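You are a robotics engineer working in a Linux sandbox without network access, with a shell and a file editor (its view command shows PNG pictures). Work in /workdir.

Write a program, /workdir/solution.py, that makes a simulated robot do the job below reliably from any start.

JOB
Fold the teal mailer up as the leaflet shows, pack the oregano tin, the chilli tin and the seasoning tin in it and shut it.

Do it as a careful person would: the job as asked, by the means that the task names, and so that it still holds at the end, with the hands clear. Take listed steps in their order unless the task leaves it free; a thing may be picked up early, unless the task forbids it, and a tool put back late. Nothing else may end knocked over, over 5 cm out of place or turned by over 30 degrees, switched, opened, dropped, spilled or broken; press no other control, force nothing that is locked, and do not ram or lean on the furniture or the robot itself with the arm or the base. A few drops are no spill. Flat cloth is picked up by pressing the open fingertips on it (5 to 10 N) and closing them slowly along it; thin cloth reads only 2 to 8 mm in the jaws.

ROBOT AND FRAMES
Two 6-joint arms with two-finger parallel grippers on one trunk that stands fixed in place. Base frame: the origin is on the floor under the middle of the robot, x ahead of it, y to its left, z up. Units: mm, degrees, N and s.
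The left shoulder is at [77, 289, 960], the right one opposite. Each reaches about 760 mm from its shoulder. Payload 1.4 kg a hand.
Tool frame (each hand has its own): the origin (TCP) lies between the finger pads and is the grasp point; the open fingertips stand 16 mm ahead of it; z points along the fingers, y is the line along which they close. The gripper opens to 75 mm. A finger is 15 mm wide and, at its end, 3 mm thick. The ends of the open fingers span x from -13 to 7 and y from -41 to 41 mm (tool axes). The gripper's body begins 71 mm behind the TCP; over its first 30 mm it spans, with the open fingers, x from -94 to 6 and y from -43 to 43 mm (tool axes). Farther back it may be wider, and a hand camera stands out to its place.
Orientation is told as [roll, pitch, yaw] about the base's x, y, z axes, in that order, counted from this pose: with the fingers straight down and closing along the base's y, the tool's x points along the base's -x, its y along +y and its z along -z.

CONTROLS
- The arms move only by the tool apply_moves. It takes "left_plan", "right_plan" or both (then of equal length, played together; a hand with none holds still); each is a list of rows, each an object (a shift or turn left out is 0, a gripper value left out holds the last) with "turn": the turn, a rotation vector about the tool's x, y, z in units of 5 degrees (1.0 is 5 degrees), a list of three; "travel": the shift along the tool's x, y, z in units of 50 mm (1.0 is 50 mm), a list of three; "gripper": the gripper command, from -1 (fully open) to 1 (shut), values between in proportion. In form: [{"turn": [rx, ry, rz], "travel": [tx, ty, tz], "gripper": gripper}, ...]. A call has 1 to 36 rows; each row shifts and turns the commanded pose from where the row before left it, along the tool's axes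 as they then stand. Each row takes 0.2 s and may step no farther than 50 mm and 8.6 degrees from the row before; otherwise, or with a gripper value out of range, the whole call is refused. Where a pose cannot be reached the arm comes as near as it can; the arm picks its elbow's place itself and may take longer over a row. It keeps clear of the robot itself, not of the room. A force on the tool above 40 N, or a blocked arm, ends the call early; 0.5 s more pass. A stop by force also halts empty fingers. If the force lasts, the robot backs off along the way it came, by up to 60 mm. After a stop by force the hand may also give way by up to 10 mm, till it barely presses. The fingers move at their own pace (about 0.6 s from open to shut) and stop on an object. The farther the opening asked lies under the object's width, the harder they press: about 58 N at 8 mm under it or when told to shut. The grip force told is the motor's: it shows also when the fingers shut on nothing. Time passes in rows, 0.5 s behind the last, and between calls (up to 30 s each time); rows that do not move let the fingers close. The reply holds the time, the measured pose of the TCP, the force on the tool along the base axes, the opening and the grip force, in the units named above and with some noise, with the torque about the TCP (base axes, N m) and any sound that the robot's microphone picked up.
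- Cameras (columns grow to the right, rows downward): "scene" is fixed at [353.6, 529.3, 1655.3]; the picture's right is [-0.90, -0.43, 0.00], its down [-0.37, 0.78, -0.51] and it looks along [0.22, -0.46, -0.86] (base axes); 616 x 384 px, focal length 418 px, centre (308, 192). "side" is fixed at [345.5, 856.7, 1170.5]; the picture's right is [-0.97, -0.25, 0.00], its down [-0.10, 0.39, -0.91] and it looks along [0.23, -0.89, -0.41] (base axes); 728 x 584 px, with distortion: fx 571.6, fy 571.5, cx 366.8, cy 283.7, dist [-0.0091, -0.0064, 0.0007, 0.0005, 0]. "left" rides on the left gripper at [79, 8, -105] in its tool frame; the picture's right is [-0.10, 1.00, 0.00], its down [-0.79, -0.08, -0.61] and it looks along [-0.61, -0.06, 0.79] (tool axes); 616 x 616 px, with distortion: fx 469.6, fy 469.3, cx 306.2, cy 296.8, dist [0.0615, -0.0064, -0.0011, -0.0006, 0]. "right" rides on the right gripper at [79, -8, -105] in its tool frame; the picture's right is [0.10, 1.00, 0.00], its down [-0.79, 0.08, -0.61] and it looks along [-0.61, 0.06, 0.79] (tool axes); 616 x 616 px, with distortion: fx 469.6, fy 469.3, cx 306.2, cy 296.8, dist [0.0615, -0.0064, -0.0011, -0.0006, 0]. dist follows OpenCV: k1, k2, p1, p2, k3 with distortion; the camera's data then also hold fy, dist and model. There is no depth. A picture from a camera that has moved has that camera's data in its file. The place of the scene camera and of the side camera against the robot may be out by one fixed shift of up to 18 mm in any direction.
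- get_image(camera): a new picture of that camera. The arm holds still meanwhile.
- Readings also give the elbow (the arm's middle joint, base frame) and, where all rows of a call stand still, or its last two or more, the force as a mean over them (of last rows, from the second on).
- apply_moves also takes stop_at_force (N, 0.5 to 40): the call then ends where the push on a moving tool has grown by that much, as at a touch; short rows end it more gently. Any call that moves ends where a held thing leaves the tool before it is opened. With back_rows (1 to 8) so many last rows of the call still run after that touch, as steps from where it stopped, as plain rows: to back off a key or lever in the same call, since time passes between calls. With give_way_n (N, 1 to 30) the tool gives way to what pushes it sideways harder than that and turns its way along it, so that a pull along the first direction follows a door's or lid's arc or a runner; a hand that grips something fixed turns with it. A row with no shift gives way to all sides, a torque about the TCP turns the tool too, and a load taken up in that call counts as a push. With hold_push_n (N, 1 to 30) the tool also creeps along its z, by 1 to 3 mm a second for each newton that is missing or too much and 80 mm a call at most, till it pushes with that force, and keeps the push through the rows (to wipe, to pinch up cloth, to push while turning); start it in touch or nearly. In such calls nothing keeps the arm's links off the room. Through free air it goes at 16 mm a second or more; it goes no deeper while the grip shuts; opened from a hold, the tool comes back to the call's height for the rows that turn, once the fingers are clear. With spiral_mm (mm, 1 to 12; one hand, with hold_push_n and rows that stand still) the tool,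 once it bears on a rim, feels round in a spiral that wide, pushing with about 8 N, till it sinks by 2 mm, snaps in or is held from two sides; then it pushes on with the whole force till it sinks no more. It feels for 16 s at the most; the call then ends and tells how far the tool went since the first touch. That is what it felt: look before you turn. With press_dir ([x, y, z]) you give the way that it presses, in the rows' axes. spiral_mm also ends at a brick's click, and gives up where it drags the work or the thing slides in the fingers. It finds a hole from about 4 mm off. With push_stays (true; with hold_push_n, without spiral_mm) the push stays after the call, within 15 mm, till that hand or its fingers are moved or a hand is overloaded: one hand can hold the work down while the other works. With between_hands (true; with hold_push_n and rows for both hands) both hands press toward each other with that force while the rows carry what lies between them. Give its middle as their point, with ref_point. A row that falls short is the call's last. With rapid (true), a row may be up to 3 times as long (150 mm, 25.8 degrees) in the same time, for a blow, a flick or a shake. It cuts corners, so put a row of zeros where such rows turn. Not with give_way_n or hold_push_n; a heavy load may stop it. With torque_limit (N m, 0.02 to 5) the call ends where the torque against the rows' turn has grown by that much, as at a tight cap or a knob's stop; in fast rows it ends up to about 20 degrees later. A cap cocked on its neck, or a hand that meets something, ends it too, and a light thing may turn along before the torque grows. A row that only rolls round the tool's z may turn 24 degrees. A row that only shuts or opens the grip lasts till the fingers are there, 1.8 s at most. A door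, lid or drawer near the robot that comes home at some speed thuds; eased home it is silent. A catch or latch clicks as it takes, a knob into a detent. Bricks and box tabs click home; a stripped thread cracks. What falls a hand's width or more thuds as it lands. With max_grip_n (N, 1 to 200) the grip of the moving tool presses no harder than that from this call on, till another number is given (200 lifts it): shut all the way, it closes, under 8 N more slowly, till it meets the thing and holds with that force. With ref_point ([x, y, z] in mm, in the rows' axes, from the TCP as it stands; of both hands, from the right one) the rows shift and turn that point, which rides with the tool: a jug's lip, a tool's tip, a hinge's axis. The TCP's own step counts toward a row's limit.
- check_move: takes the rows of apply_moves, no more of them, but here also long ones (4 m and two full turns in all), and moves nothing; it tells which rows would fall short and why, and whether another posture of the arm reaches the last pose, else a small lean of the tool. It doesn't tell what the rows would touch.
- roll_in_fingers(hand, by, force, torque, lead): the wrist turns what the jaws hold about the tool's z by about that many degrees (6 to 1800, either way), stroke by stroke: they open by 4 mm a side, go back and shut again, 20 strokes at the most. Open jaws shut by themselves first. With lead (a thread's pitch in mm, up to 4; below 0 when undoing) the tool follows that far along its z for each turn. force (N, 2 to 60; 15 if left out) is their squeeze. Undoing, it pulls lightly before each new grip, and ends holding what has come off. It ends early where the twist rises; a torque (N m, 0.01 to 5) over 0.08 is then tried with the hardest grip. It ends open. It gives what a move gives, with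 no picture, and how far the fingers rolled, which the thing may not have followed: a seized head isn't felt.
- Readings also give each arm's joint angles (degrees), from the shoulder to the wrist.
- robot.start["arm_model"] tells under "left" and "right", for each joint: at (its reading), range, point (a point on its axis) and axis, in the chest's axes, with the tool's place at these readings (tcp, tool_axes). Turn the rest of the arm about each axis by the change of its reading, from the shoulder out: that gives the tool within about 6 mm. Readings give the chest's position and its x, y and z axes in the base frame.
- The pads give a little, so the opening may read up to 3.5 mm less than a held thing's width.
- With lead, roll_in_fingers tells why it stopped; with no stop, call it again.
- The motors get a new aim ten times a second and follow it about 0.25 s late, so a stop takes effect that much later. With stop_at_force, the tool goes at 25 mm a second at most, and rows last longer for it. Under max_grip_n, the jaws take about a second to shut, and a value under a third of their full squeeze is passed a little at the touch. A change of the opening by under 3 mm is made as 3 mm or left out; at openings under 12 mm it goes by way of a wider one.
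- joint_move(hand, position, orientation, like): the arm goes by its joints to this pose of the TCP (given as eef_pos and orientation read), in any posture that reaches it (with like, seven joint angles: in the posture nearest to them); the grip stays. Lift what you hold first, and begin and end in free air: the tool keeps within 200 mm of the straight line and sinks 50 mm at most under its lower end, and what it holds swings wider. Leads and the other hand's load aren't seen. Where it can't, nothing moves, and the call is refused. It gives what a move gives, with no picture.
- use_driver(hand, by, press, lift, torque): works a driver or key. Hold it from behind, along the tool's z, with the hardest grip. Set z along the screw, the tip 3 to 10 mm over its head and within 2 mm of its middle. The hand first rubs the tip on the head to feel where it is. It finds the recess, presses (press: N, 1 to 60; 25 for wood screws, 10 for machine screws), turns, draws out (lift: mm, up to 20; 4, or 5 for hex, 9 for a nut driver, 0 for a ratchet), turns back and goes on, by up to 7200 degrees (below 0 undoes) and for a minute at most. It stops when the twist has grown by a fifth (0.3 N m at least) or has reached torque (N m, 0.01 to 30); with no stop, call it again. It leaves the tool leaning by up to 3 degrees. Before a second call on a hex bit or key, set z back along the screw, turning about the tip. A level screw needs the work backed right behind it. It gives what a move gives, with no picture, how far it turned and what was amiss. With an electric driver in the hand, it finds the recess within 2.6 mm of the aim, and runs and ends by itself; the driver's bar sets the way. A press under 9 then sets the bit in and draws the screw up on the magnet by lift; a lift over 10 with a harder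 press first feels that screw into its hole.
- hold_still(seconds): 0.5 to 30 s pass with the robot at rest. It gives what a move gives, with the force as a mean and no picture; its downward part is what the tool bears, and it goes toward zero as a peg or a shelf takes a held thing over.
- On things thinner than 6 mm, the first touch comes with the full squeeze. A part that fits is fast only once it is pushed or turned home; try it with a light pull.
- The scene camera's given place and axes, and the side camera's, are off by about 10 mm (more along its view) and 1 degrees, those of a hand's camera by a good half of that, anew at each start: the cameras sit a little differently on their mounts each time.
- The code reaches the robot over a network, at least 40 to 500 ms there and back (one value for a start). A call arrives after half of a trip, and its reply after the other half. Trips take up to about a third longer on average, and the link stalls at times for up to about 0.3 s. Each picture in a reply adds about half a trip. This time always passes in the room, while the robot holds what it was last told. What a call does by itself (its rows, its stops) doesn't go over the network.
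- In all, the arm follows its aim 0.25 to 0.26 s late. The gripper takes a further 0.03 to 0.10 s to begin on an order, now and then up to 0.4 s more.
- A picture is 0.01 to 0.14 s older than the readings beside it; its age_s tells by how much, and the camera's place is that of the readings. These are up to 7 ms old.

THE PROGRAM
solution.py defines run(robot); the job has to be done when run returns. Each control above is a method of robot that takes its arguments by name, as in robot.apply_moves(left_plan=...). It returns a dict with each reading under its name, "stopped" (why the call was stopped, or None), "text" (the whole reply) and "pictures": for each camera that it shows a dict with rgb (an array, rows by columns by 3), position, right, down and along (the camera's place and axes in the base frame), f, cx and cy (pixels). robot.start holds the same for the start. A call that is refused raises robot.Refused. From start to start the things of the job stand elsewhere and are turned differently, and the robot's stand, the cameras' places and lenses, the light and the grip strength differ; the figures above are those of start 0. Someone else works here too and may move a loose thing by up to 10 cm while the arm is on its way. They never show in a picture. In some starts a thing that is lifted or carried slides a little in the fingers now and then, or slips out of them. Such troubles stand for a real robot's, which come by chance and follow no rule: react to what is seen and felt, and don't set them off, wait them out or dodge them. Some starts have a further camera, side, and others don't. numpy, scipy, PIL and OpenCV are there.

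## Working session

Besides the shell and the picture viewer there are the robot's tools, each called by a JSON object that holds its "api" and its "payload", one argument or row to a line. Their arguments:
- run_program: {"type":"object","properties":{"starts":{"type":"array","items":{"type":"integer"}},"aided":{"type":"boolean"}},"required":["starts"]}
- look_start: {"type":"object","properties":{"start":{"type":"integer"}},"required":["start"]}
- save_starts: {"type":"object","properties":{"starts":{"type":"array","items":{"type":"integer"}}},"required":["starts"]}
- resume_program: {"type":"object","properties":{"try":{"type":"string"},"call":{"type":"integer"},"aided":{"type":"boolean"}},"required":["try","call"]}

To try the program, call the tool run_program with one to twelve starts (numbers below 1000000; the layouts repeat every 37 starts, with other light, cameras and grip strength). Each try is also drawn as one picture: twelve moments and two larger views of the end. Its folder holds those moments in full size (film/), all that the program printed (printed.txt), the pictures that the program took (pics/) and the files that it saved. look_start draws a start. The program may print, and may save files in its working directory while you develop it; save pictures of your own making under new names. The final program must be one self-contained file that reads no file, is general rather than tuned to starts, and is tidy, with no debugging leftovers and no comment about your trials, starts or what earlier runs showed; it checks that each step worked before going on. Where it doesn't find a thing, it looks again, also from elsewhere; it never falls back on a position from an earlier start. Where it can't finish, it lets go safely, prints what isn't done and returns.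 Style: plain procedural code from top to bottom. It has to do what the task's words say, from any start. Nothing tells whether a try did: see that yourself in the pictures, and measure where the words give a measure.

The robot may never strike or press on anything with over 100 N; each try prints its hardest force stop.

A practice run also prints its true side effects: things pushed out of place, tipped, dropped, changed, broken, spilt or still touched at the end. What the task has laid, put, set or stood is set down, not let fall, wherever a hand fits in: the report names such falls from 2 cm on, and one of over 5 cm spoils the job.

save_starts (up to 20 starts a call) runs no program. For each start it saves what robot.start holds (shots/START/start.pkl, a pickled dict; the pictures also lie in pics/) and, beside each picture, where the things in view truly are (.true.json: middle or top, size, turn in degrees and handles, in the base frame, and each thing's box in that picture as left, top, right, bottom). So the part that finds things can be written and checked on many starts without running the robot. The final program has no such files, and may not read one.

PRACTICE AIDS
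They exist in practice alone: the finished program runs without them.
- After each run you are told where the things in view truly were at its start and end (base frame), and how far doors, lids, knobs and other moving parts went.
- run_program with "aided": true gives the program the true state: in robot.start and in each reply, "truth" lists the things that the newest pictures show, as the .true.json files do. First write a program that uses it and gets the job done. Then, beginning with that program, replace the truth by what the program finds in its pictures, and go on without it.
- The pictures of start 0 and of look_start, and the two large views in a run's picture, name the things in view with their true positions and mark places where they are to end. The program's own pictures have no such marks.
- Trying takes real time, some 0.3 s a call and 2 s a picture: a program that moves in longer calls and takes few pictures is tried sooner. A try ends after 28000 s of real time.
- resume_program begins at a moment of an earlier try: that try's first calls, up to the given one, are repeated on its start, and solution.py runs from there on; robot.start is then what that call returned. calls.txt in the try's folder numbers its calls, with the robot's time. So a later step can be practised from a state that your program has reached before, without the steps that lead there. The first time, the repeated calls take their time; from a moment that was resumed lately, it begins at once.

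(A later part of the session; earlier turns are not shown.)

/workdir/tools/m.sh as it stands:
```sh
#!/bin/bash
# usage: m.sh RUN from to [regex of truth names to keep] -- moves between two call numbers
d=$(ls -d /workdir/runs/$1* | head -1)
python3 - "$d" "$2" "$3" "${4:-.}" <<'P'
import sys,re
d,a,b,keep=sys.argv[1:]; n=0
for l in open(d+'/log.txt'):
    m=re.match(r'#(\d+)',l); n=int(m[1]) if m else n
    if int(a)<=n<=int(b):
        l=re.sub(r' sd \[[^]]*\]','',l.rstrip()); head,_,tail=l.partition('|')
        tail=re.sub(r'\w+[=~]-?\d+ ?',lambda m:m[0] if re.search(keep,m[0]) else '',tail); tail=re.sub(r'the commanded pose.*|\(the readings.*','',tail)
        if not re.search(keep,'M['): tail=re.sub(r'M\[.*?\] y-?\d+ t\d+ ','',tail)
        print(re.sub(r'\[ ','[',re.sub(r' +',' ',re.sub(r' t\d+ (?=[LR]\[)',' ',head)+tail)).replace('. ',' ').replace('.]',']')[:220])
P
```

```bash
cd /workdir && cat src/e_fold.py; sed -n 1,75p src/b_vision.py
```

```text
# ---------------------------------------------------------------- folding

def on(name, angles, x, y, off=0.):
    """Where a point of a panel is, 'off' above its outer face, when the creases have these angles."""
    R, t = panel_poses({**S['angles'], **angles})[name]
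    return R @ A(x, y, off - CARD / 2) + t


def inward(name, angles):
    """The direction in which a panel's inner face looks."""
    return panel_poses({**S['angles'], **angles})[name][0][:, 2]


def bending(goal, count):
    """Even steps from the creases' present angles to those of a goal."""
    return [{crease: S['angles'].get(crease, 0.) * (1 - share) + angle * share for crease, angle in goal.items()}
            for share in np.linspace(0, 1, count + 1)]


def sprung(goal):
    """Guesses of where creases have come to rest that were to be bent to a goal."""
    return [{}] + [{crease: keep * (angle - 12 * np.sign(angle)) for crease, angle in goal.items()} for keep in (.2, .4, .55, .7)]


def chain(back, lid, tuck):
    return {'back': back, 'lid': lid, 'tuck': tuck}


def prising_path(goal, force):
    """The way of an open finger that lifts the tuck flap by its edge: from under it or, where it lies flat, by friction."""
    edge = on('tuck', {}, -35, 292)
    depth = 0 if edge[2] < 4 else min(edge[2] - 1, 16)
    start, down, force = (edge, -1.5 * Z * (edge[2] < 12), 2.5) if depth else (edge * (1, 1, 0), -5 * Z, force)

    def step(point, rows, push=(0, 0, 0), tilt=0.):
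        axes = Rx(-45 if depth else -min(10 + tilt, 50)) @ tool_axes(lean(X, 28), -X)
        return step_to(point - depth * (Y + Z), axes, opening(32), rows, push, fingertip(axes, 32, Y) + 5 * X)

    path = [step(start + (0, depth + 11, z), rows, push) for z, rows, push in ((45, 1, 0 * Z), (8, 1, 0 * Z), (0, 4, down))] + [step(start, 8, down - force * Y)]
    stages = bending(goal, 8)
    for angles in stages + ([sprung(goal)[3]] if depth else stages[6:1:-2]):
        point, tilt = on('tuck', angles, -35, 292) + start - edge, sum(angles.values())
        path.append(step(point, 2, Rx(tilt) @ (0, -force, tilt / 30), tilt))
    return path + [step(point, 4, tilt=tilt), step(point + (2 * depth + 25) * Y, 3, tilt=tilt)]


def prise():
    """Lifts the lid with its tuck flap off the table, until it stays so high that a hand can go under it."""
    goal = chain(19, 18, 5)
    for attempt in range(8):
        w = prising_path(goal, 0)[0]
        hover('left', w['point'], w['axes'], w['grip'], w['at'])
        look('left', chain(6., 6., 4.), sprung(goal) + [chain(0, 0, 0)], (6., 2.))
        gap = on('tuck', {}, -35, 292)[2]
        LOG('prise', attempt, 'gap %.1f' % gap, truth_line())
        if gap > 30:
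            return
        goal = chain(19, 18, 5) if gap < 4 else chain(30 + attempt, 27 + attempt, 4)
        braced('left', prising_path(goal, 8 + attempt % 3))
    raise GiveUp('the lid does not lift off the table')


def lever_lid(x=-40, slew=35):
    """Goes under the raised tuck flap and swings the lid up on a taut path, which bends the back wall more than the lid."""
    axes = lambda angle: Rz(slew) @ tool_axes(lean(-Y, angle), -X)
    edge, goal = on('tuck', {}, x, 292), chain(80, 36, 3)
    ahead = Rz(slew) @ -Y
    depth = min(edge[2] - 9, 42)
    tip = edge + depth * (ahead - Z) - 3 * Z
    behind = tip - (depth + 25) * ahead
    hover('left', behind + 50 * Z, axes(42))
    plan = [step_to(behind, axes(50)), step_to(tip, axes(50), rows=3)]
    for share, angles in zip(np.linspace(0, 1, 8), bending(goal, 7)):
        normal, along = inward('tuck', angles), unit(on('tuck', angles, x, 292) - on('tuck', angles, x, 240))
        slope = atan(along[2], along[1])
        point = on('tuck', angles, tip[0], 292 - 1.3 * depth, -3) if slope > 50 else on('tuck', angles, x, 292) + tip - edge
        plan.append(step_to(point, axes(np.interp(slope, (30, 80), (50, 35))), rows=3, force=(1 + share) * (normal + .6 * along)))
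    back = [step_to(w['point'] - 8 * unit(w['force']), w['axes'], rows=2) for w in plan[:3:-1]]
    return plan + back, goal


def swing(hand, path, most):
    """Pushes a flap through waypoints, correcting force and aim by how the fingertip keeps up."""
    extra, shift = 0., np.zeros(3)
    for w in path:
        expected, normal = np.linalg.norm(w['force']), unit(w['force'])
        force = np.clip(expected + extra, 0, most)
        braced(hand, [{**w, 'point': w['point'] + shift, 'force': force * normal}])
        miss = w['point'] + given(w['point']) - tip_now(hand, w['at'], force * normal)[0]
        extra = force - expected + np.clip(.18 * miss @ normal, -.9, .9)
        shift = np.clip(shift + np.clip(.5 * (miss - miss @ normal * normal), -2.5, 2.5), -9, 9)
        LOG('   aim', w['point'], 'f %.1f lag %.1f' % (force, miss @ normal), miss)


def wall_path(name, x, angles, load=1.):
    """The way of a fingertip on the outer face of the front or back wall."""
    sign, reach = (1, 110) if name == 'back' else (-1, 106)
    return [step_to(np.maximum(on(name, {name: angle}, x, sign * reach, -2), (-999, -999, 4)),
                    tool_axes(lean(-sign * Y, np.interp(angle, (50, 80, 110, 135, 155), (52, 42, 50, 50, 33))), -X), rows=2,
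                    force=load * (2.3 + angle / 21 + .4 * max(angle - 132, 0)) * inward(name, {name: angle})) for angle in angles]


def overfold(hand, name, x, start, end=155, most=24):
    """Folds the front or back wall far over and holds it there, so that it springs back to upright."""
    if name == 'back' or start > 25:
        braced(hand, wall_path(name, x, [start - 20], 0))
    swing(hand, wall_path(name, x, np.r_[np.arange(start, 128, 11), np.linspace(133, end, 6)]), most)
    call('hold_still', seconds=12)
    way = wall_path(name, x, np.linspace(end, 70, 6), 0)
    braced(hand, way + [step_to(way[-1]['point'] * (1, 2.1, .8), way[-1]['axes'])])


def tip_back(hand):
    """Tips the mailer onto its back edge by pressing on the standing lid, until the other hand sees its front in the air."""
    axes, start = TIPPING, dict(S['angles'])
    point = lambda swung: on('tuck', {**start, 'floor': swung}, -35, 268, 5)
    hover(hand, point(-10) + 50 * Z, axes)
    sweep({hand: [step_to(point(-10), axes)]})
    swung = 0
    for more in (21, 6, 6, 6):
        sweep({hand: [step_to(point(angle), axes, rows=2) for angle in np.arange(swung, swung + more + 1, 3)]})
        swung += more
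        guesses = [{'floor': tilt, 'back': start['back'] - swung + tilt} for tilt in np.arange(0, swung, 4.)]
        look(OTHER[hand], {'floor': 3., 'back': 5., 'lid': 3.}, guesses)
        if S['angles'].get('floor', 0) > 7:
            return [step_to(point(angle), axes, rows=2) for angle in np.arange(swung, -11, -5)] + [step_to(point(-10) + 50 * Z, axes)]
    raise GiveUp('the front wall does not come off the table')


TIPPING = tool_axes(lean(A(1, .2, 0), 25), -X)
HOLD_RIGHT, HOLD_LEFT = step_to((-30, -22, 2), tool_axes(lean(A(.45, .9, 0), 37), -X)), step_to((-35, 10, 2), tool_axes(lean(-Y, 8), -X))
BEHIND = step_to((-70, 205, 16), Rz(25) @ tool_axes(lean(-Y, 55), -X))
BEFORE = [step_to((-30, y, z), tool_axes(lean(Y, 50), -X), rows=rows) for y, z, rows in ((-165, 30, 1), (-150, 5, 1), (-108, 5, 3))]


def wall_plans():
    """The farthest waypoints of both hands in raising the back and the front wall."""
    left = prising_path(chain(30, 27, 4), 0)[::4]
    left += [step_to(point, Rz(35) @ tool_axes(lean(-Y, rake), -X)) for point, rake in (((-52, 325, 3), 50), ((-25, 230, 110), 45), ((-25, 10, 190), 35))]
    left += [step_to((-35, y, z), TIPPING) for y, z in ((100, 250), (205, 150))]
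    return {'left': left + [HOLD_LEFT, BEHIND] + wall_path('back', -45, (35, 90, 150)),
            'right': [HOLD_RIGHT] + BEFORE + wall_path('front', -30, (20, 90, 150))}


def raise_back_wall():
    """Lifts the lid off the table, then goes behind the back wall and folds it up."""
    free = chain(6., 8., 4.)
    park('left')
    hold('right', HOLD_RIGHT)
    for attempt in range(5):
        if S['angles'].get('back', 0) < 24:
            prise()
            plan, goal = lever_lid()
            braced('left', plan)
            S['angles'].update(sprung(goal)[3])
            inspect('left', A(0, 130, 60), A(.6, -.1, -.8), free, sprung(goal) + [dict.fromkeys(goal, 3)])
            continue
        hover('left', BEHIND['point'], BEHIND['axes'])
        start = dict(S['angles'])
        overfold('left', 'back', -45, start['back'], 155 + attempt)
        S['angles'].update({'back': 82, 'lid': -10, 'back ear L': -10, 'back ear R': -10})
        inspect('left', A(0, 70, 80), A(.6, .25, -.75), {**free, 'back ear L': 5., 'back ear R': 5.},
                [{'back': back, 'lid': lid} for back in (65, 82) for lid in (-25, -5, 15)] + [start])
        if S['angles']['back'] > 74:
            return let_go(30)
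    raise GiveUp('the back wall does not stand')


def raise_front_wall():
    """Tips the mailer back, puts a finger under the front wall and folds it up."""
    for attempt in range(4):
        start = S['angles'].get('front', 0)
        hover('right', BEFORE[0]['point'], BEFORE[0]['axes'])
        if start < 25:
            way_back = tip_back('left')
            sweep({'right': BEFORE[1:]})
            sweep({'left': way_back})
            S['angles']['floor'] = 0
        hold('left', HOLD_LEFT)
        overfold('right', 'front', -30, max(start, 20), 155 + attempt)
        let_go()
        park('right')
        S['angles'].update({'front': 82, 'front ear L': -6, 'front ear R': -6})
        inspect('left', A(0, 0, 40), A(.35, .1, -.9), {'front': 6., 'back': 4., 'lid': 4., 'front ear L': 5., 'front ear R': 5.},
                [{'front': angle} for angle in (0, 25, 50, 70, 85)], (8., 3.))
        if S['angles']['front'] > 70:
            return
    raise GiveUp('the front wall does not stand')


# ---------------------------------------------------------------- the mailer and how it is seen

CARD = 2.9
TABLE = 740.

def mirrored(half):
    return half + [(-x, y) for x, y in reversed(half)]

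# name: (parent, a point of the crease, crease axis, outline), in the flat blank's own frame
PANELS = {
    'floor': (None, (0, 59), (-1, 0), [(98.3, -59), (98.3, 59), (-98.3, 59), (-98.3, -59)]),
    'front': ('floor', (0, -59), (-1, 0), mirrored([(4, -111.8), (8, -114.5), (11, -122), (95.6, -122), (95.6, -59)])),
    'back': ('floor', (0, 59), (1, 0), mirrored([(95.6, 59), (95.6, 122)])),
    'lid': ('back', (0, 122), (1, 0), mirrored([(87, 122), (87, 236.2)])),
    'tuck': ('lid', (0, 236.2), (1, 0), mirrored([(82, 236.2), (82, 272), (79.5, 282), (72, 289.5), (62, 292)])),
}
for _side, _s in (('R', 1), ('L', -1)):
    for _name, _parent, _x, _outline in (
            ('front ear', 'front', 95, [(95, -120), (125, -118), (150, -104), (150, -64), (148, -62), (95, -62)]),
            ('back ear', 'back', 95, [(95, 62), (148, 62), (150, 64), (150, 104), (125, 118), (95, 120)]),
            ('outer', 'floor', 98.3, [(98.3, -60.5), (161.4, -60.5), (161.4, 60.5), (98.3, 60.5)]),
            ('top', 'outer ' + _side, 161.4, [(161.4, -56.5), (168, -56.5), (168, 56.5), (161.4, 56.5)]),
            ('inner', 'top ' + _side, 168, [(168, -56.3), (229.5, -53.5), (229.5, 53.5), (168, 56.3)]),
            ('wing', 'lid', 87, [(87, 124), (100, 127.5), (110, 133), (120, 142), (130, 155), (140.5, 173),
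                                 (140.5, 210.5), (87, 229)])):
        PANELS[_name + ' ' + _side] = (_parent, (_s * _x, 0), (0, -_s), [(_s * x, y) for x, y in _outline][::_s])
SLOTS = [[(x - 2.2, y - 12), (x - 2.2, y + 12), (x + 2.2, y + 12), (x + 2.2, y - 12)]
         for x in (-91.7, 91.7) for y in (-31, 31)]


def edge_samples(name, spacing=5.):
    """Points along a panel's rim, their outward normals, and whether the rim is cut there or a crease."""
    creases = [(A(*v[1]), A(*v[2])) for k, v in PANELS.items() if v[0] and name in (k, v[0])]
    others = [np.float32(v[3]) for k, v in PANELS.items() if k == PANELS[name][0] or v[0] == name]
    points, normals, cut = [], [], []
    for loop in [PANELS[name][3]] + (SLOTS if name == 'floor' else []):
        for a, b in zip(np.array(loop, float), np.roll(np.array(loop, float), -1, 0)):
            count = max(1, int(np.linalg.norm(b - a) / spacing))
            normal = unit([b[1] - a[1], a[0] - b[0]])
            for k in range(count):
                p = a + (b - a) * (k + .5) / count
                points.append([*p, 0])
                normals.append([*normal, 0])
                cut.append(all(cv2.pointPolygonTest(o, tuple(p + .4 * normal), False) < 0 for o in others))
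    return np.array(points), np.array(normals), np.array(cut)


def face_samples(name):
    """Points all over a panel."""
    outline = np.float32(PANELS[name][3])
    low, high = outline.min(0), outline.max(0)
    inner = [(x, y, 0) for x in np.arange(low[0] + 3, high[0], 7.) for y in np.arange(low[1] + 3, high[1], 7.)
             if cv2.pointPolygonTest(outline, (float(x), float(y)), False) > 0]
    return np.r_[inner, EDGES[name][0]]


EDGES = {name: edge_samples(name) for name in PANELS}
FACES = {name: face_samples(name) for name in PANELS}


def panel_poses(angles):
    """Each panel's turn and shift, from its middle plane in the flat blank to the mailer's frame."""
    poses = {None: (np.eye(3), A(0, 0, CARD / 2))}
    for name, (parent, point, axis, _) in PANELS.items():
        R, t = poses[parent]
        fold = turn(A(*axis, 0) * angles.get(name, 0.))
        poses[name] = (R @ fold, t + R @ (A(*point, 0) - fold @ A(*point, 0)))
    del poses[None]
    return poses


def pixels(pic, P):
    """Pixels of points given in the camera's axes."""
```

```bash
cd /workdir && for s in 2 3 6 8 9; do n=$(grep 'STATE m' runs/063_start$s/log.txt | head -1 | awk '{print $4}'); echo "== $s"; tools/m.sh 063_start$s $((n-3)) $((n+5)) 'lid|tuck|M' | cut -c1-150; done
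```

```text
== 2
#602 L[19.4 3.1 156.6] F[10 7 4] w68.4 M[419 60 741] y-67 t0 lid=25 tuck=74 
 aim [15 -31.2 163.4] f 1.8 lag 0.2 [0.1 -0.5 -0.2]
#603 L[19.1 -11.9 144.6] F[1 3 4] w63.6 M[419 60 741] y-67 t0 lid=29 tuck=77 
 aim [15 -42.8 149.1] f 1.9 lag 4.0 [0.3 0.3 -4 ]
#604 R[177.3 -91.3 246.9] F[-2 -6 -4] w0.0 M[419 60 741] y-67 t0 lid=29 tuck=77 
#605 look 169/203 m225 [-1.7 -1.4 -0.4] lid=31(0.3) tuck=75(1.4) M[419 60 741] y-67 t0 lid=29 tuck=77 
STATE m call 605
#606 L[19.8 -19.9 127.5] F[6 4 2] w53.0 M[419 59 741] y-67 t0 lid=42 tuck=85 
#607 look 115/135 m186 [0.3 -0.6 -0.4] lid=45(0.4) tuck=83(1.2) M[419 59 741] y-67 t0 lid=42 tuck=85 
#608 L[18.8 -17.4 111.6] F[7 3 2] w38.4 M[439 70 741] y-66 t0 lid=58 tuck=78 
#609 look 82/141 m151 [-1.6 19.1 2.2] lid=59(0.5) tuck=81(1.6) M[439 70 741] y-66 t0 lid=58 tuck=78 
#610 L[15.6 -6.8 111.5] F[4 0 2] w18.7 M[474 89 741] y-64 t0 lid=63 tuck=65 
== 3
#606 L[19.3 3.9 155.9] F[2 1 5] w67.8 M[407 56 741] y-66 t0 lid=25 tuck=74 
 aim [15 -31.1 163.2] f 1.4 lag -0.8 [0.1 -1.5 0.8]
#607 L[19.8 -13.1 141.2] F[4 4 3] w62.9 M[407 56 741] y-66 t0 lid=32 tuck=76 
 aim [15 -43.5 148 ] f 1.4 lag 1.2 [-0.2 0.5 -1.2]
#608 R[144.4 -75.7 222.8] F[-3 -10 -4] w0.0 M[407 56 741] y-66 t0 lid=32 tuck=76 
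#609 look 154/182 m255 [-1.7 -1.7 -0.2] lid=33(0.3) tuck=75(1.0) M[407 56 741] y-66 t0 lid=32 tuck=76 
STATE m call 609
#610 L[20.3 -20.1 125.1] F[-6 -5 0] w54.1 M[408 56 741] y-66 t0 lid=43 tuck=87 
#611 look 113/132 m210 [-0.8 0.6 -0.4] lid=44(0.4) tuck=86(1.0) M[408 56 741] y-66 t0 lid=43 tuck=87 
#612 L[19.6 -16.9 112.4] F[1 0 3] w39.9 M[427 66 741] y-65 t0 lid=58 tuck=80 
#613 look 131/149 m169 [-2.5 21.7 1.3] lid=59(0.5) tuck=78(1.1) M[427 66 741] y-65 t0 lid=58 tuck=80 
#614 L[18.3 -7.1 110.8] F[7 1 1] w19.1 M[466 90 741] y-62 t0 lid=63 tuck=66 
== 6
#644 L[19.6 3.7 157.5] F[4 4 3] w67.3 M[417 59 742] y-53 t0 lid=23 tuck=74 
 aim [15 -30 162.9] f 1.6 lag 1.1 [-0.2 -0.3 -1.1]
#645 L[19.8 -10.4 142.3] F[2 2 3] w63.2 M[417 59 741] y-53 t0 lid=30 tuck=76 
 aim [15 -42.6 147.6] f 1.9 lag 2.7 [-0.2 -1.3 -2.8]
#646 R[125.6 -90.7 211.7] F[-3 -8 -4] w0.0 M[417 59 741] y-53 t0 lid=30 tuck=76 
#647 look 167/212 m249 [-3.5 -0.6 0.2] lid=32(0.2) tuck=77(1.2) M[417 59 741] y-53 t0 lid=30 tuck=76 
STATE m call 647
#648 L[21.8 -16.6 127.5] F[5 1 3] w53.4 M[416 59 741] y-53 t0 lid=40 tuck=88 
#649 look 128/169 m178 [-0 0.6 -0.1] lid=42(0.2) tuck=84(1.5) M[416 59 741] y-53 t0 lid=40 tuck=88 
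#650 L[21 -18.6 118.7] F[2 0 2] w37.4 M[424 66 741] y-53 t0 lid=51 tuck=89 
#651 look 101/127 m126 [-0.6 10.6 0.5] lid=54(0.4) tuck=86(1.2) M[425 66 741] y-53 t0 lid=51 tuck=87 
#652 L[20.4 -24.5 117.7] F[1 -1 1] w36.0 M[433 74 741] y-52 t0 lid=55 tuck=74 left hand out of reach, approached as far as the arm can: row 2 (row 2: 
== 8
#635 L[18.5 5.1 156.7] F[-7 -5 -1] w67.2 M[379 11 741] y-70 t0 lid=26 tuck=74 
 aim [15 -28.4 164.4] f 1.5 lag -1.6 [0.9 0 1.6]
#636 L[19.2 -11.8 141.9] F[2 1 4] w63.3 M[379 11 741] y-70 t0 lid=32 tuck=75 
 aim [15 -42.5 147.6] f 1.4 lag 2.4 [0.3 0.1 -2.4]
#637 R[150.7 -77 224.5] F[-2 -6 -3] w0.0 M[379 11 741] y-70 t0 lid=32 tuck=75 
#638 look 135/164 m233 [-5.1 -3.7 0.5] lid=34(0.3) tuck=74(1.2) M[379 11 741] y-70 t0 lid=32 tuck=75 
STATE m call 638
#639 L[22.3 -16.3 126.8] F[4 1 3] w52.9 M[378 11 741] y-69 t0 lid=42 tuck=87 
#640 look 95/115 m193 [-0.3 -0.5 -0.5] lid=45(0.4) tuck=86(1.1) M[378 11 741] y-69 t0 lid=42 tuck=87 
#641 L[19.2 -15 111.9] F[6 1 2] w39.5 M[397 21 741] y-69 t0 lid=58 tuck=81 
#642 look 81/131 m156 [-3.1 17.8 1 ] lid=59(0.5) tuck=84(1.6) M[397 21 741] y-69 t0 lid=58 tuck=81 
#643 L[16.5 -4.9 110.5] F[1 0 2] w21.6 M[432 39 741] y-69 t0 lid=63 tuck=68 
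== 9
#653 L[19.8 7.6 161.3] F[2 3 2] w67.2 M[402 72 741] y-59 t0 lid=23 tuck=71 
 aim [15 -26.5 165.1] f 1.4 lag 2.0 [-0.3 -0.8 -2 ]
#654 L[19.9 -12.2 141.1] F[6 4 3] w63.1 M[402 72 741] y-59 t0 lid=32 tuck=75 
 aim [15 -42.2 146.9] f 2.0 lag 2.3 [-0.6 0.7 -2.3]
#655 R[154.5 -97.2 221.2] F[-2 -8 -4] w0.0 M[402 72 741] y-59 t0 lid=32 tuck=75 
#656 look 164/190 m161 [-5.4 -4.7 0.2] lid=34(0.3) tuck=74(1.1) M[402 72 741] y-59 t0 lid=32 tuck=75 
STATE m call 656
#657 L[23.2 -17.2 128.3] F[8 4 3] w52.8 M[401 72 741] y-59 t0 lid=42 tuck=85 
#658 look 127/162 m138 [-0.6 0.4 0.1] lid=43(0.3) tuck=83(1.3) M[401 72 741] y-59 t0 lid=42 tuck=85 
#659 L[20.2 -17.7 110.8] F[8 1 1] w37.2 M[416 84 741] y-58 t0 lid=58 tuck=82 
#660 look 82/125 m90 [0.4 14.2 0.6] lid=60(0.5) tuck=83(1.8) M[416 84 741] y-58 t0 lid=58 tuck=82 
#661 L[18.1 -7 111.9] F[0 -0 2] w20.4 M[444 103 741] y-56 t0 lid=62 tuck=70 
```

```bash
cd /workdir && grep 'OK ' runs/063_start7/log.txt | cut -c1-22 | tr '\n' ' '; echo; a=$(grep 'OK earsR' runs/063_start7/log.txt | sed 's/.*#\([0-9]*\).*/\1/'); b=$(grep 'OK gripR ' runs/063_start7/log.txt | sed 's/.*#\([0-9]*\).*/\1/'); tools/m.sh 063_start7 $((a+18)) $((b+3)) '^back|outR|topR|inR|feR|beR' | grep -v '^ aim' | cut -c1-190
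```

```text
OK bearings #74 153s w OK layout #92 88s wait OK back #136 226s wait OK front #171 118s wai OK gripF #174 11s wait OK earsR #228 342s wai OK sideR #341 775s wai OK gripR #345 33s wait OK earsL #383 186s wai OK sideL #496 696s wai OK pack #566 158s wait 
#246 L[-64.7 -59 36.9] F[-1 0 13] w2.4 R[252 -20.6 59.6] F[-1 2 -2] w0.0 back=72 beR~86 feR=93 outR=33
#247 R[181.3 -54.5 241.1] F[3 -6 -4] w0.0 back=72 beR=86 feR=93 outR~33
#249 R[131.6 -14.8 207.1] F[6 -15 -4] w0.0 back=72 beR~86 feR=93 outR~33
#250 look 368/395 m483 [-2.5 -1.4 0.7] back=71(0.6) lid=-17(0.9) outer R=31(0.9) top R=3(4.1) inner R=3(4.2) front ear R=93(0.7) back=72 beR~86 feR=93 outR~33
make_way right 0 [395 180 -95] 14.0 right_back_wall
#251 R[643.6 -233.4 185.3] F[-2 -0 -1] w0.0 back=72 beR=86 feR=93 outR~33
#252 L[-61.9 -56.3 40 ] F[1 1 0] w2.4 back=72 beR=86 feR=93 outR~33
#253 L[13.2 -81.5 41.5] F[-1 2 -1] w2.4 back=72 beR=86 feR=93 outR~33
#254 L[-63.9 -55.4 37.2] F[0 -3 2] w2.4 back=72 beR=86 feR=93 outR~33
#255 R[143.7 -26.7 230.1] F[7 -10 -4] w0.0 back=72 beR~86 feR=93 outR~33
#257 R[118.4 35.6 206.7] F[6 -13 -3] w0.0 back=72 beR~86 feR=93 outR~33
#258 look 310/353 m239 [1.3 1.6 -0.4] back=71(0.5) lid=-17(0.8) back=72 beR~86 feR=93 outR~33
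#259 L[-64.2 -57.7 36.6] F[-1 2 15] w2.4 back=72 beR~86 feR=93 outR~33
#260 R[171.7 150.8 106.5] F[-2 6 1] w0.0 back=72 beR=86 feR=93 outR~33
#261 L[-62.8 -59.2 36.7] F[-0 -0 13] w2.4 R[176.6 131.7 115.7] F[-1 -2 -0] w0.0 back=86 beR=86 feR~93 outR~33
#262 R[138.1 -25.9 200.7] F[2 -4 -3] w0.0 back=86 beR~86 feR=93 outR~33
#264 R[117.4 17.4 210.6] F[-1 1 1] w0.0 back=86 beR~86 feR=93 outR~33
#265 look 221/306 m243 [1.5 -1.1 -0.4] back=86(0.5) lid=-14(0.8) back=86 beR~86 feR=93 outR~33
make_way right 0 [398.1 181.9 -95.5] 10.5 roll_side
#266 L[-63.9 -58.6 36.7] F[2 -0 12] w2.4 back=86 beR~86 feR=93 outR~33
#267 R[252 -19.9 72.8] F[-1 3 0] w0.0 back=86 beR~86 feR~93 outR=31
#268 L[-63.7 -58.4 36.6] F[2 0 9] w2.4 R[199.4 -23.3 47.3] F[1 -2 3] w0.0 back=86 beR=86 feR=93 outR=31
#269 L[-63.4 -58.4 36.7] F[1 -1 12] w2.4 R[192.3 -21.3 62.9] F[-0 -1 -2] w0.0 back=86 beR=86 feR=93 outR=35
#270 L[-63.5 -58.5 36.7] F[2 -1 10] w2.4 R[176.7 -22.4 82.6] F[1 -0 -2] w0.0 back~86 beR=86 feR=93 outR=46 topR=2
#271 L[-63.7 -58.4 36.7] F[2 -1 12] w2.4 R[163 -22.9 86.9] F[1 -0 -2] w30.0 back~86 beR=86 feR=93 inR=2 outR=60 topR=3
#272 L[-63.7 -58.3 36.7] F[2 -0 11] w2.4 R[142.8 -23 91.9] F[4 -3 0] w59.9 back~86 beR=88 feR=93 inR=4 outR=76 topR=5
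#273 L[-63.7 -58.4 36.7] F[3 -1 10] w2.4 R[115.1 -21.6 89.1] F[5 -5 0] w59.9 back~86 beR=90 feR=93 inR=4 outR=90 topR=5
#274 L[-63.6 -58.3 36.7] F[1 -0 10] w2.4 R[92.5 -21.6 80.7] F[11 -7 2] w47.7 back~86 beR=91 feR=93 inR=13 outR=90 topR=27
#275 L[-63.8 -58.5 36.7] F[2 -1 11] w2.4 R[84.8 -21 70.4] F[9 -7 2] w56.7 back=86 beR=92 feR=93 inR=13 outR=90 topR=50
#276 L[-63.5 -58.3 36.7] F[2 -2 10] w2.4 R[76.8 -21.1 61.3] F[-5 6 2] w56.8 back=86 beR=92 feR=93 inR=12 outR=90 topR=72
#277 L[-63.6 -58.3 36.7] F[1 -0 10] w2.4 R[74.9 -21.3 53.9] F[-3 3 2] w53.8 back=86 beR=90 feR=93 inR=10 outR=90 topR=87
#278 L[-63.5 -58.3 36.7] F[1 -0 11] w2.4 R[76.4 -21.3 46 ] F[4 -2 1] w48.9 back=86 beR=90 feR=93 inR=12 outR=90 topR=99
#279 L[-63.6 -58.3 36.7] F[1 1 11] w2.4 R[79 -21 43.7] F[5 -2 4] w41.9 back=86 beR=90 feR=93 inR=20 outR=90 topR=99
#280 L[-63.6 -58.3 36.7] F[1 1 12] w2.4 R[83.6 -20.7 39.6] F[3 -2 5] w33.0 back=86 beR=90 feR=93 inR=35 outR=90 topR=99
#281 L[-63.6 -58.4 36.7] F[1 -1 11] w2.4 R[88.8 -19.1 35.8] F[-8 6 4] w23.2 back=86 beR=90 feR=92 inR=55 outR=90 topR=99
#282 L[-64 -58.5 36.7] F[-1 1 14] w2.4 R[82.7 -19.3 10.7] F[11 -5 4] w38.4 back=86 beR=90 feR=90 inR=54 outR=89 topR=98
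#283 L[-64.1 -58.5 36.7] F[-0 1 11] w2.4 R[88.7 -19.8 11.6] F[1 1 -0] w22.5 back=86 beR=90 feR=90 inR=83 outR=90 topR=83
#284 L[-62.8 -58.6 37.8] F[-1 -0 -1] w2.4 R[94.2 -19.1 11.8] F[1 -0 0] w11.3 back=86 beR=90 feR=90 inR=108 outR=90 topR=70 stopped in row 4 (right hand): the held thing left the tool; 
#285 L[-63.1 -58.6 36.5] F[-0 -3 14] w2.4 R[94 -20.1 11.6] F[7 -2 4] w8.4 back=86 beR=90 feR=90 inR=111 outR=90 topR=69
#286 L[-62.1 -58.6 37.9] F[-1 -0 -0] w2.4 R[94.7 -20.8 23.8] F[1 -1 0] w10.9 back=86 beR=90 feR=90 inR=108 outR=90 topR=70 stopped in row 8 (right hand): the held thing left the tool; 
#287 L[-63.4 -58 36.3] F[-0 2 13] w2.4 R[94 -21.8 20.3] F[2 -1 7] w10.8 back=86 beR=90 feR=90 inR=108 outR=90 topR=70
#288 L[-63.6 -58 36.4] F[-1 3 13] w2.4 R[94.7 -21.4 27.9] F[4 -2 0] w10.6 back=86 beR=90 feR=90 inR=108 outR=90 topR=70
#289 L[-63.7 -57.9 36.4] F[-0 2 12] w2.4 R[94.3 -22.6 24.9] F[-7 5 9] w10.8 back=86 beR=90 feR=90 inR=108 outR=90 topR=70
#290 L[-62.2 -58.3 37.7] F[-0 -1 0] w2.4 R[95.4 -23.2 22.6] F[0 0 0] w9.9 back=86 beR=90 feR=90 inR=110 outR=90 topR=69 stopped in row 10 (right hand): the held thing left the tool; 
#291 L[-64.5 -57.7 36.4] F[-1 -0 16] w2.4 R[94.8 -23.9 19.8] F[-3 2 5] w9.9 back=86 beR=90 feR=90 inR=110 outR=90 topR=69
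#292 L[-63.7 -57.9 36.5] F[-1 3 13] w2.4 R[95.5 -21.9 20.3] F[-0 -1 -1] w34.0 back=86 beR=90 feR=90 inR=110 outR=90 topR=69
#293 L[-63.7 -57.9 36.5] F[-1 3 14] w2.4 R[96.2 -22.6 81.2] F[2 -1 -2] w34.0 back~86 beR=90 feR=90 inR=109 outR=90 topR=69
#294 R[126.1 -22 219.5] F[-1 1 -2] w0.0 back=86 beR~90 feR=90 inR~109 outR~90 topR~69
#296 R[119.4 37.1 204.7] F[-1 1 3] w0.0 back=86 beR~90 feR~90 inR~109 outR~90 topR=69
#297 look 145/207 m177 [0.1 1.7 -0.2] back=85(0.6) lid=-14(1.1) outer R=89(1.0) top R=80(6.0) inner R=100(6.0) back=86 beR~90 feR~90 inR~109 outR~90 topR=69
#298 R[93 -9.4 96 ] F[-7 5 2] w0.0 back~86 beR=90 feR=90 inR=109 outR=90 topR=70
#299 L[-63.6 -59.9 36.6] F[-1 3 14] w2.4 R[94.6 -9.8 89.6] F[2 -1 -1] w0.0 back~86 beR=90 feR=90 inR=109 outR=90 topR=70
make_way right 0 [399.6 182 -95.7] 10.1 roll_side
#300 L[-63.6 -59.9 36.6] F[-1 2 13] w2.4 back~86 beR=90 feR=90 inR=108 outR=90 topR=70
#301 R[85.8 -22.8 89.6] F[0 0 1] w37.9 back~86 beR=90 feR=90 inR=108 outR=90 topR=70
#302 L[-63.4 -60.3 36.6] F[-1 3 13] w2.4 R[85.9 -22.7 89.8] F[2 -1 0] w37.9 back~86 beR=90 feR=90 inR=108 outR=90 topR=70
#303 L[-63.8 -60.2 36.6] F[-0 1 12] w2.4 R[90.9 -25.2 3.4] F[5 -4 1] w37.9 back=86 beR=90 feR=90 inR=108 outR=90 topR=70
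#304 L[-63.8 -60.2 36.6] F[-1 1 13] w2.4 R[91 -23.3 4.7] F[-4 2 -1] w21.8 back=86 beR=90 feR=90 inR=108 outR=90 topR=70
#305 L[-63.9 -60.2 36.6] F[-1 2 14] w2.4 R[95.2 -23 4.3] F[8 -4 1] w12.0 back=86 beR=90 feR=90 inR=108 outR=90 topR=70
#306 L[-63.9 -60.2 36.5] F[-0 2 13] w2.4 R[96 -22.9 4.3] F[-1 0 1] w8.4 back=86 beR=90 feR=90 inR=111 outR=90 topR=69
#307 L[-61.8 -60.6 37.5] F[-1 1 -0] w2.4 R[94.9 -25.2 24.5] F[0 0 0] w10.8 back=86 beR=90 feR=90 inR=108 outR=90 topR=70 stopped in row 8 (right hand): the held thing left the tool; 
#308 L[-63.7 -60.4 36.4] F[1 -1 12] w2.4 R[96.1 -23.7 21 ] F[2 -1 8] w10.8 back=86 beR=90 feR=90 inR=108 outR=90 topR=70
#309 L[-63.3 -60.5 36.5] F[0 -1 12] w2.4 R[96.2 -22 23.7] F[1 -0 0] w10.6 back=86 beR=90 feR=90 inR=108 outR=90 topR=69
#310 L[-63.3 -60.4 36.5] F[0 -1 14] w2.4 R[96.5 -22.3 20.7] F[-1 -0 7] w10.4 back=86 beR=90 feR=90 inR=109 outR=90 topR=70
#311 L[-62.7 -60.5 36.5] F[0 -0 12] w2.4 R[96.7 -21.5 25.3] F[-4 3 0] w10.6 back=86 beR=90 feR=90 inR=108 outR=90 topR=70
#312 L[-62.8 -60.4 36.4] F[0 1 12] w2.4 R[96.8 -22 20 ] F[10 -7 7] w10.8 back=86 beR=90 feR=90 inR=108 outR=90 topR=70
#313 L[-62.8 -60.4 36.4] F[-0 -0 13] w2.4 R[96.2 -20.7 22.4] F[3 -2 -1] w33.7 back=86 beR=90 feR=90 inR=108 outR=90 topR=70
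#314 L[-62.8 -60.4 36.4] F[-0 -0 14] w2.4 R[98.1 -21.5 81.9] F[-0 -1 -2] w33.7 back~86 beR=90 feR=90 inR=108 outR=90 topR=70
#315 R[126.5 -18.8 196.4] F[-0 0 -1] w0.0 back=86 beR~90 feR=90 inR~108 outR~90 topR=70
#317 R[122.1 36.9 204.1] F[7 -11 -3] w0.0 back=86 beR~90 feR~90 inR~108 outR~90 topR=70
#318 look 127/175 m134 [1 -0.1 0 ] back=84(0.6) lid=-14(1.2) outer R=89(1.0) top R=80(6.0) inner R=100(6.0) back=86 beR~90 feR~90 inR~108 outR~90 topR=70
#319 R[96.7 -8.7 93.6] F[13 -7 -2] w0.0 back~86 beR=90 feR=90 inR=108 outR=90 topR=70
#320 L[-63.7 -60.2 36.4] F[-0 -1 14] w2.4 R[95.7 -8.4 89.3] F[1 -1 -1] w0.0 back~86 beR=90 feR=90 inR=107 outR=90 topR=70
make_way right 0 [399.8 181.1 -95.6] 10.3 roll_side
#321 L[-63.7 -60.2 36.4] F[-1 0 14] w2.4 back~86 beR=90 feR=90 inR=107 outR=90 topR=70
#322 R[87.2 -20 86.9] F[1 -1 0] w37.9 back~86 beR=90 feR=90 inR=107 outR=90 topR=70
#323 L[-63.4 -59.9 36.6] F[-1 1 12] w2.4 R[87.2 -20 87 ] F[-0 1 0] w37.9 back~86 beR=90 feR=90 inR=107 outR=90 topR=70
#324 L[-64.2 -60.4 36.6] F[-0 0 13] w2.4 R[92.1 -22.8 3.5] F[11 -7 2] w37.9 back=86 beR=90 feR=90 inR=107 outR=90 topR=70
#325 L[-64.2 -60.4 36.6] F[-1 1 12] w2.4 R[91.4 -22.6 5.2] F[-7 4 -2] w22.0 back=86 beR=90 feR=90 inR=107 outR=90 topR=70
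#326 L[-64.2 -60.4 36.6] F[-0 -0 14] w2.4 R[94.1 -20.8 5.2] F[-5 2 1] w12.3 back=86 beR=90 feR=90 inR=108 outR=90 topR=70
#327 L[-64 -60.4 36.6] F[0 -1 12] w2.4 R[95.8 -21.3 5.1] F[-1 -1 1] w8.4 back=86 beR=90 feR=90 inR=111 outR=90 topR=70
#328 L[-61.6 -60.1 37.9] F[-1 -0 -0] w2.4 R[96 -22.7 25 ] F[1 0 -1] w10.9 back=85 beR=90 feR=90 inR=108 outR=90 topR=69 stopped in row 8 (right hand): the held thing left the tool; 
#329 L[-62.7 -60.1 36.3] F[-1 -0 12] w2.4 R[95.9 -23.4 21.1] F[4 -2 7] w10.6 back=85 beR=90 feR=90 inR=108 outR=90 topR=70
#330 L[-60.9 -60 37.3] F[-1 -0 0] w2.4 R[96.4 -23.7 25.6] F[0 0 -0] w9.9 back=85 beR=90 feR=90 inR=109 outR=90 topR=69 stopped in row 10 (right hand): the held thing left the tool; 
#331 L[-61.9 -61 36.3] F[1 -3 10] w2.4 R[96.4 -24.4 21.1] F[3 -2 8] w9.9 back=85 beR=90 feR=90 inR=109 outR=90 topR=69
#332 L[-62.4 -60.2 36.4] F[0 -1 12] w2.4 R[96.6 -23 21.7] F[0 0 0] w10.4 back=85 beR=90 feR=90 inR=109 outR=90 topR=69
#333 L[-62.5 -60.2 36.3] F[0 -1 12] w2.4 R[96.8 -23.4 12.2] F[1 0 4] w10.4 back=85 beR=90 feR=90 inR=109 outR=90 topR=69
#334 L[-62.4 -60.2 36.3] F[1 -2 12] w2.4 R[95.8 -21.4 14.5] F[-10 5 -1] w34.4 back=85 beR=90 feR=90 inR=109 outR=90 topR=69
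#335 L[-62.5 -60.2 36.3] F[-1 -1 11] w2.4 R[96.8 -24.1 79.7] F[1 -0 -3] w34.4 back~85 beR=90 feR=90 inR=109 outR=90 topR=69
#336 R[126.5 -20.1 194.7] F[-3 3 0] w0.0 back=85 beR~90 feR=90 inR~109 outR~90 topR=69
#338 R[121.3 37 202.8] F[-5 9 2] w0.0 back=85 beR~90 feR~90 inR~109 outR~90 topR=70
#339 look 137/175 m141 [1.3 -0.5 0 ] back=84(0.6) lid=-15(1.1) outer R=90(0.9) top R=80(6.0) inner R=100(6.0) back=85 beR~90 feR~90 inR~109 outR~90 topR=70
#340 R[94.9 -9.6 91.4] F[-2 1 3] w0.0 back~85 beR=90 feR=90 inR=109 outR=90 topR=70
#341 L[-63.9 -59.7 36.3] F[-0 -1 13] w2.4 R[95.5 -10 87.3] F[10 -5 -2] w0.0 back~85 beR=90 feR=90 inR=108 outR=90 topR=70
OK sideR #341 775s wait 1609 cpu 96
STATE sideR call 341
===== gripR
make_way right 0 [398.9 179.1 -95.6] 9.2 grip_wall
#342 R[96.5 -18.2 95.6] F[-5 3 0] w40.0 back~85 beR=90 feR=90 inR=108 outR=90 topR=70
#343 R[95.1 -17.3 43.8] F[-1 0 2] w8.4 back=85 beR=90 feR=90 inR=111 outR=90 topR=69
#344 L[-62.9 -59.5 37.3] F[1 -1 2] w2.4 back=85 beR=90 feR=90 inR=111 outR=90 topR=69
#345 L[-67.7 -58 87.4] F[1 -0 -2] w34.4 back=85 beR=90 feR=90 inR=111 outR=90 topR=69
OK gripR #345 33s wait 1641 cpu 97
STATE gripR call 345
===== earsL
make_way left 0 [398.7 178.9 -95.4] 9.5 fold_ear
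#346 R[95.1 -19.9 40.1] F[-3 1 18] w8.3 back=85 beR=90 feR=90 inR=112 outR=90 topR=68
#347 L[-186.3 -86.1 95.7] F[-0 0 0] w0.0 back=85 beR=90 feR=90 inR=112 outR=90 topR=68
#348 L[-122.5 -89.8 25.6] F[-2 1 -1] w0.0 R[97.9 -20.2 39.9] F[2 -2 15] w8.3 back~85 beR=90 feR=90 inR=112 outR=90 topR=68
```

```bash
cd /workdir && for s in 0 2 3 5 6 8 9 49 7; do echo "== $s"; grep -n -B1 'click' runs/063_start$s/log.txt | grep -v '^--' | python3 -c "
import sys,re
for l in sys.stdin:
    l=re.sub(r'^\d+[:-]','',l.rstrip()); h,_,t=l.partition('|')
    print(re.sub(r' +',' ',h)[:100], ' '.join(re.findall(r'(?:back|front|top.|in.|out.)[=~]-?\d+',t)), 'CLICK'*t.count('click'), 'STOP'*('stopped' in t))
"; done; sed -n '/^#285 /p;/^#306 /p' runs/063_start7/log.txt | cut -c1-330
```

```text
== 0
#277 t647 L[-61. -59.3 37.7] F[-2. 1. 14.] w2.6 R[ 95.5 -20.8 23. ] F[ 1. -1. -1.] w9.9  back=85 front=90 inR=106 outR=90 topR=74  
#278 t649 L[-61. -59.2 37.7] F[-2. -1. 14.] w2.6 R[ 96. -23.6 4.1] F[ 6. -3. 3.] w9.9  back=88 front=90 inR=99 outR=90 topR=81 CLICKCLICK 
#379 t858 L[-95.5 -23.1 27.5] F[ 0. 1. -1.] w9.6 R[ 96. -19.4 41. ] F[ 1. -1. 13.] w8.6  back~88 front=90 inL=101 inR=91 outL=90 outR=90 topL=79 topR=89  
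#380 t861 L[-95. -23.4 10.9] F[-0. -1. 4.] w9.6 R[ 96. -19.3 41. ] F[-0. -2. 13.] w8.6  back~88 front=90 inL=98 inR=91 outL=90 outR=90 topL=82 topR=89 CLICKCLICK 
== 2
#298 t720 R[ 92.8 -10.7 94.5] F[ 9. -5. -2.] w0.0  back~85 front=90 inR=102 outR=90 topR=77  
#299 t724 L[-62.6 -63.9 36. ] F[ 1. 0. 13.] w2.4 R[ 92.3 -10.3 88.7] F[ 1. -2. -1.] w0.0  back~85 front=90 inR=93 outR=90 topR=86 CLICKCLICK 
#384 t905 L[-93.4 -23.6 27.2] F[ 0. -1. -1.] w10.6 R[ 91.9 -13.7 36.7] F[ 1. 0. 14.] w8.6  back~88 front=90 inL=100 inR=92 outL=90 outR=90 topL=79 topR=89  
#385 t907 L[-93.8 -25.3 7.2] F[0. 0. 1.] w10.6 R[ 91.8 -13.7 36.7] F[ 3. -1. 14.] w8.6  back~88 front=90 inL=98 inR=92 outL=90 outR=90 topL=81 topR=89 CLICKCLICK 
== 3
#291 t718 R[ 94.2 -11.4 89.8] F[-2. 2. 1.] w0.0  back~85 front=90 inR=102 outR=90 topR=78  
#292 t723 L[-61.4 -60.2 36.1] F[-1. -0. 16.] w2.5 R[ 95. -11.9 87.6] F[ 2. -3. -1.] w0.0  back~85 front=90 inR=90 outR=90 topR=90 CLICKCLICK 
#393 t954 L[-91.5 -23.1 25.8] F[-0. 1. -1.] w10.4 R[ 97.9 -19.2 39.2] F[-2. 3. 14.] w8.7  back~89 front=90 inL=100 inR=89 outL=90 outR=90 topL=79 topR=91  
#394 t956 L[-92.5 -28.2 5.8] F[ 1. -0. 2.] w10.1 R[ 97.9 -19.1 39.2] F[-2. 2. 15.] w8.7  back~89 front=90 inL=98 inR=89 outL=90 outR=90 topL=83 topR=91 CLICKCLICK 
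== 5
#291 t712 L[-65.9 -57.9 39.5] F[ 0. -2. 15.] w2.6 R[ 94. -22.7 24.4] F[ 4. -2. -2.] w9.6  back=84 front=90 inR=100 outR=90 topR=80  
#292 t715 L[-65.9 -57.8 39.5] F[ 1. -2. 16.] w2.6 R[ 95.1 -21.7 8.1] F[ 6. -5. 5.] w9.6  back=88 front=90 inR=99 outR=90 topR=82 CLICKCLICK 
#383 t912 L[-95.1 -24.1 24.6] F[-1. -1. -2.] w9.6 R[ 96.5 -16. 40.7] F[ 1. -1. 13.] w8.6  back~89 front=88 inL=101 inR=95 outL=90 outR=90 topL=79 topR=86  
#384 t915 L[-94.9 -22.8 7.6] F[-1. -2. 4.] w9.4 R[ 96.5 -16. 40.7] F[ 0. -2. 14.] w8.6  back~89 front=89 inL=98 inR=95 outL=90 outR=90 topL=82 topR=86 CLICKCLICK 
== 6
#350 t875 L[-62.9 -61. 34.5] F[-0. -0. 12.] w2.6 R[ 94.4 -22.5 23.9] F[ 1. -0. -2.] w9.3  back=84 front=89 inR=110 outR=90 topR=70  
#351 t877 L[-62.9 -61. 34.5] F[ 0. 0. 11.] w2.6 R[ 95.3 -21.5 19.8] F[-3. 1. 9.] w9.6  back=88 front=89 inR=100 outR=90 topR=80 CLICKCLICK 
#448 t1091 L[-93.1 -23.3 24. ] F[-0. -1. -1.] w10.4 R[ 94.6 -17.1 39.1] F[-0. 2. 13.] w8.7  back~88 front=89 inL=100 inR=96 outL=90 outR=90 topL=79 topR=84  
#449 t1093 L[-93.4 -25.5 3.6] F[1. 1. 1.] w10.4 R[ 94.6 -17.2 39. ] F[-1. 2. 13.] w8.7  back~88 front=89 inL=98 inR=96 outL=90 outR=90 topL=82 topR=84 CLICKCLICK 
== 8
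#288 t704 L[-66. -57.5 34.7] F[ 1. 1. 11.] w2.2 R[ 93.8 -22.4 23.5] F[-1. 0. -1.] w10.4  back=84 front=89 inR=100 outR=90 topR=80  
#289 t707 L[-65.9 -57.5 34.7] F[-0. 1. 9.] w2.2 R[ 94.8 -23.4 3.7] F[-0. -0. 2.] w10.4  back=88 front=89 inR=98 outR=90 topR=82 CLICKCLICK 
#386 t919 L[-95.1 -23.5 25.7] F[ 0. -0. -2.] w9.5 R[ 96.8 -17.8 40.1] F[ 1. -1. 14.] w8.7  back~88 front=88 inL=101 inR=97 outL=90 outR=90 topL=79 topR=83  
#387 t921 L[-94. -22.7 10.1] F[-1. -1. 7.] w9.5 R[ 96.7 -17.8 40.1] F[-1. -3. 15.] w8.7  back~88 front=89 inL=99 inR=97 outL=90 outR=90 topL=82 topR=83 CLICKCLICK 
== 9
#312 t756 L[-64.3 -55.8 36.9] F[-0. 1. 12.] w2.4 R[ 95.7 -20.3 24.3] F[-1. 0. -1.] w9.4  back=85 front=90 inR=110 outR=90 topR=70  
#313 t758 L[-64.3 -55.8 36.9] F[ 1. 1. 11.] w2.4 R[ 95.8 -20.6 12.1] F[0. 0. 3.] w9.4  back=86 front=90 inR=100 outR=90 topR=80 CLICKCLICK 
#412 t975 L[-94.5 -26.1 26.1] F[-0. -1. -1.] w10.3 R[ 96.4 -19.1 41.8] F[-1. 1. 13.] w8.6  back~88 front=88 inL=100 inR=92 outL=90 outR=90 topL=80 topR=88  
#413 t978 L[-94.1 -27.2 5.4] F[-2. -3. 2.] w9.1 R[ 96.4 -19.1 41.8] F[ 0. -1. 14.] w8.6  back~88 front=89 inL=99 inR=92 outL=90 outR=90 topL=82 topR=88 CLICKCLICK 
== 49
#458 t1113 L[-95. -23.9 23.6] F[ 0. 1. -1.] w9.4 R[ 95.7 -15.2 38.6] F[-0. -1. 13.] w8.4  back~91 front=88 inL=101 inR=114 outL=90 outR=90 topL=79 topR=66  
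#459 t1115 L[-94.6 -23.2 7.7] F[1. 2. 1.] w9.4 R[ 95.3 -15.6 38.6] F[ 2. -2. 14.] w8.4  back~91 front=88 inL=99 inR=114 outL=90 outR=90 topL=82 topR=65 CLICKCLICK 
== 7
#285 t667 L[-63.1 -58.6  36.5] F[-0. -3. 14.] w2.4 R[ 94.  -20.1  11.6] F[ 7. -2.  4.] w8.4 | M[397 183 742] y-95 t0 back=86 beL=-16 beR=90 feL=-10 feR=90 front=90 inR=111 lid~-18 outR=90 topR=69 
#306 t715 L[-63.9 -60.2  36.5] F[-0.  2. 13.] w2.4 R[ 96.  -22.9   4.3] F[-1.  0.  1.] w8.4 | M[398 183 742] y-95 t0 back=86 beL=-16 beR=90 feL=-10 feR=90 front=90 inR=111 lid~-16 outR=90 topR=69 
```

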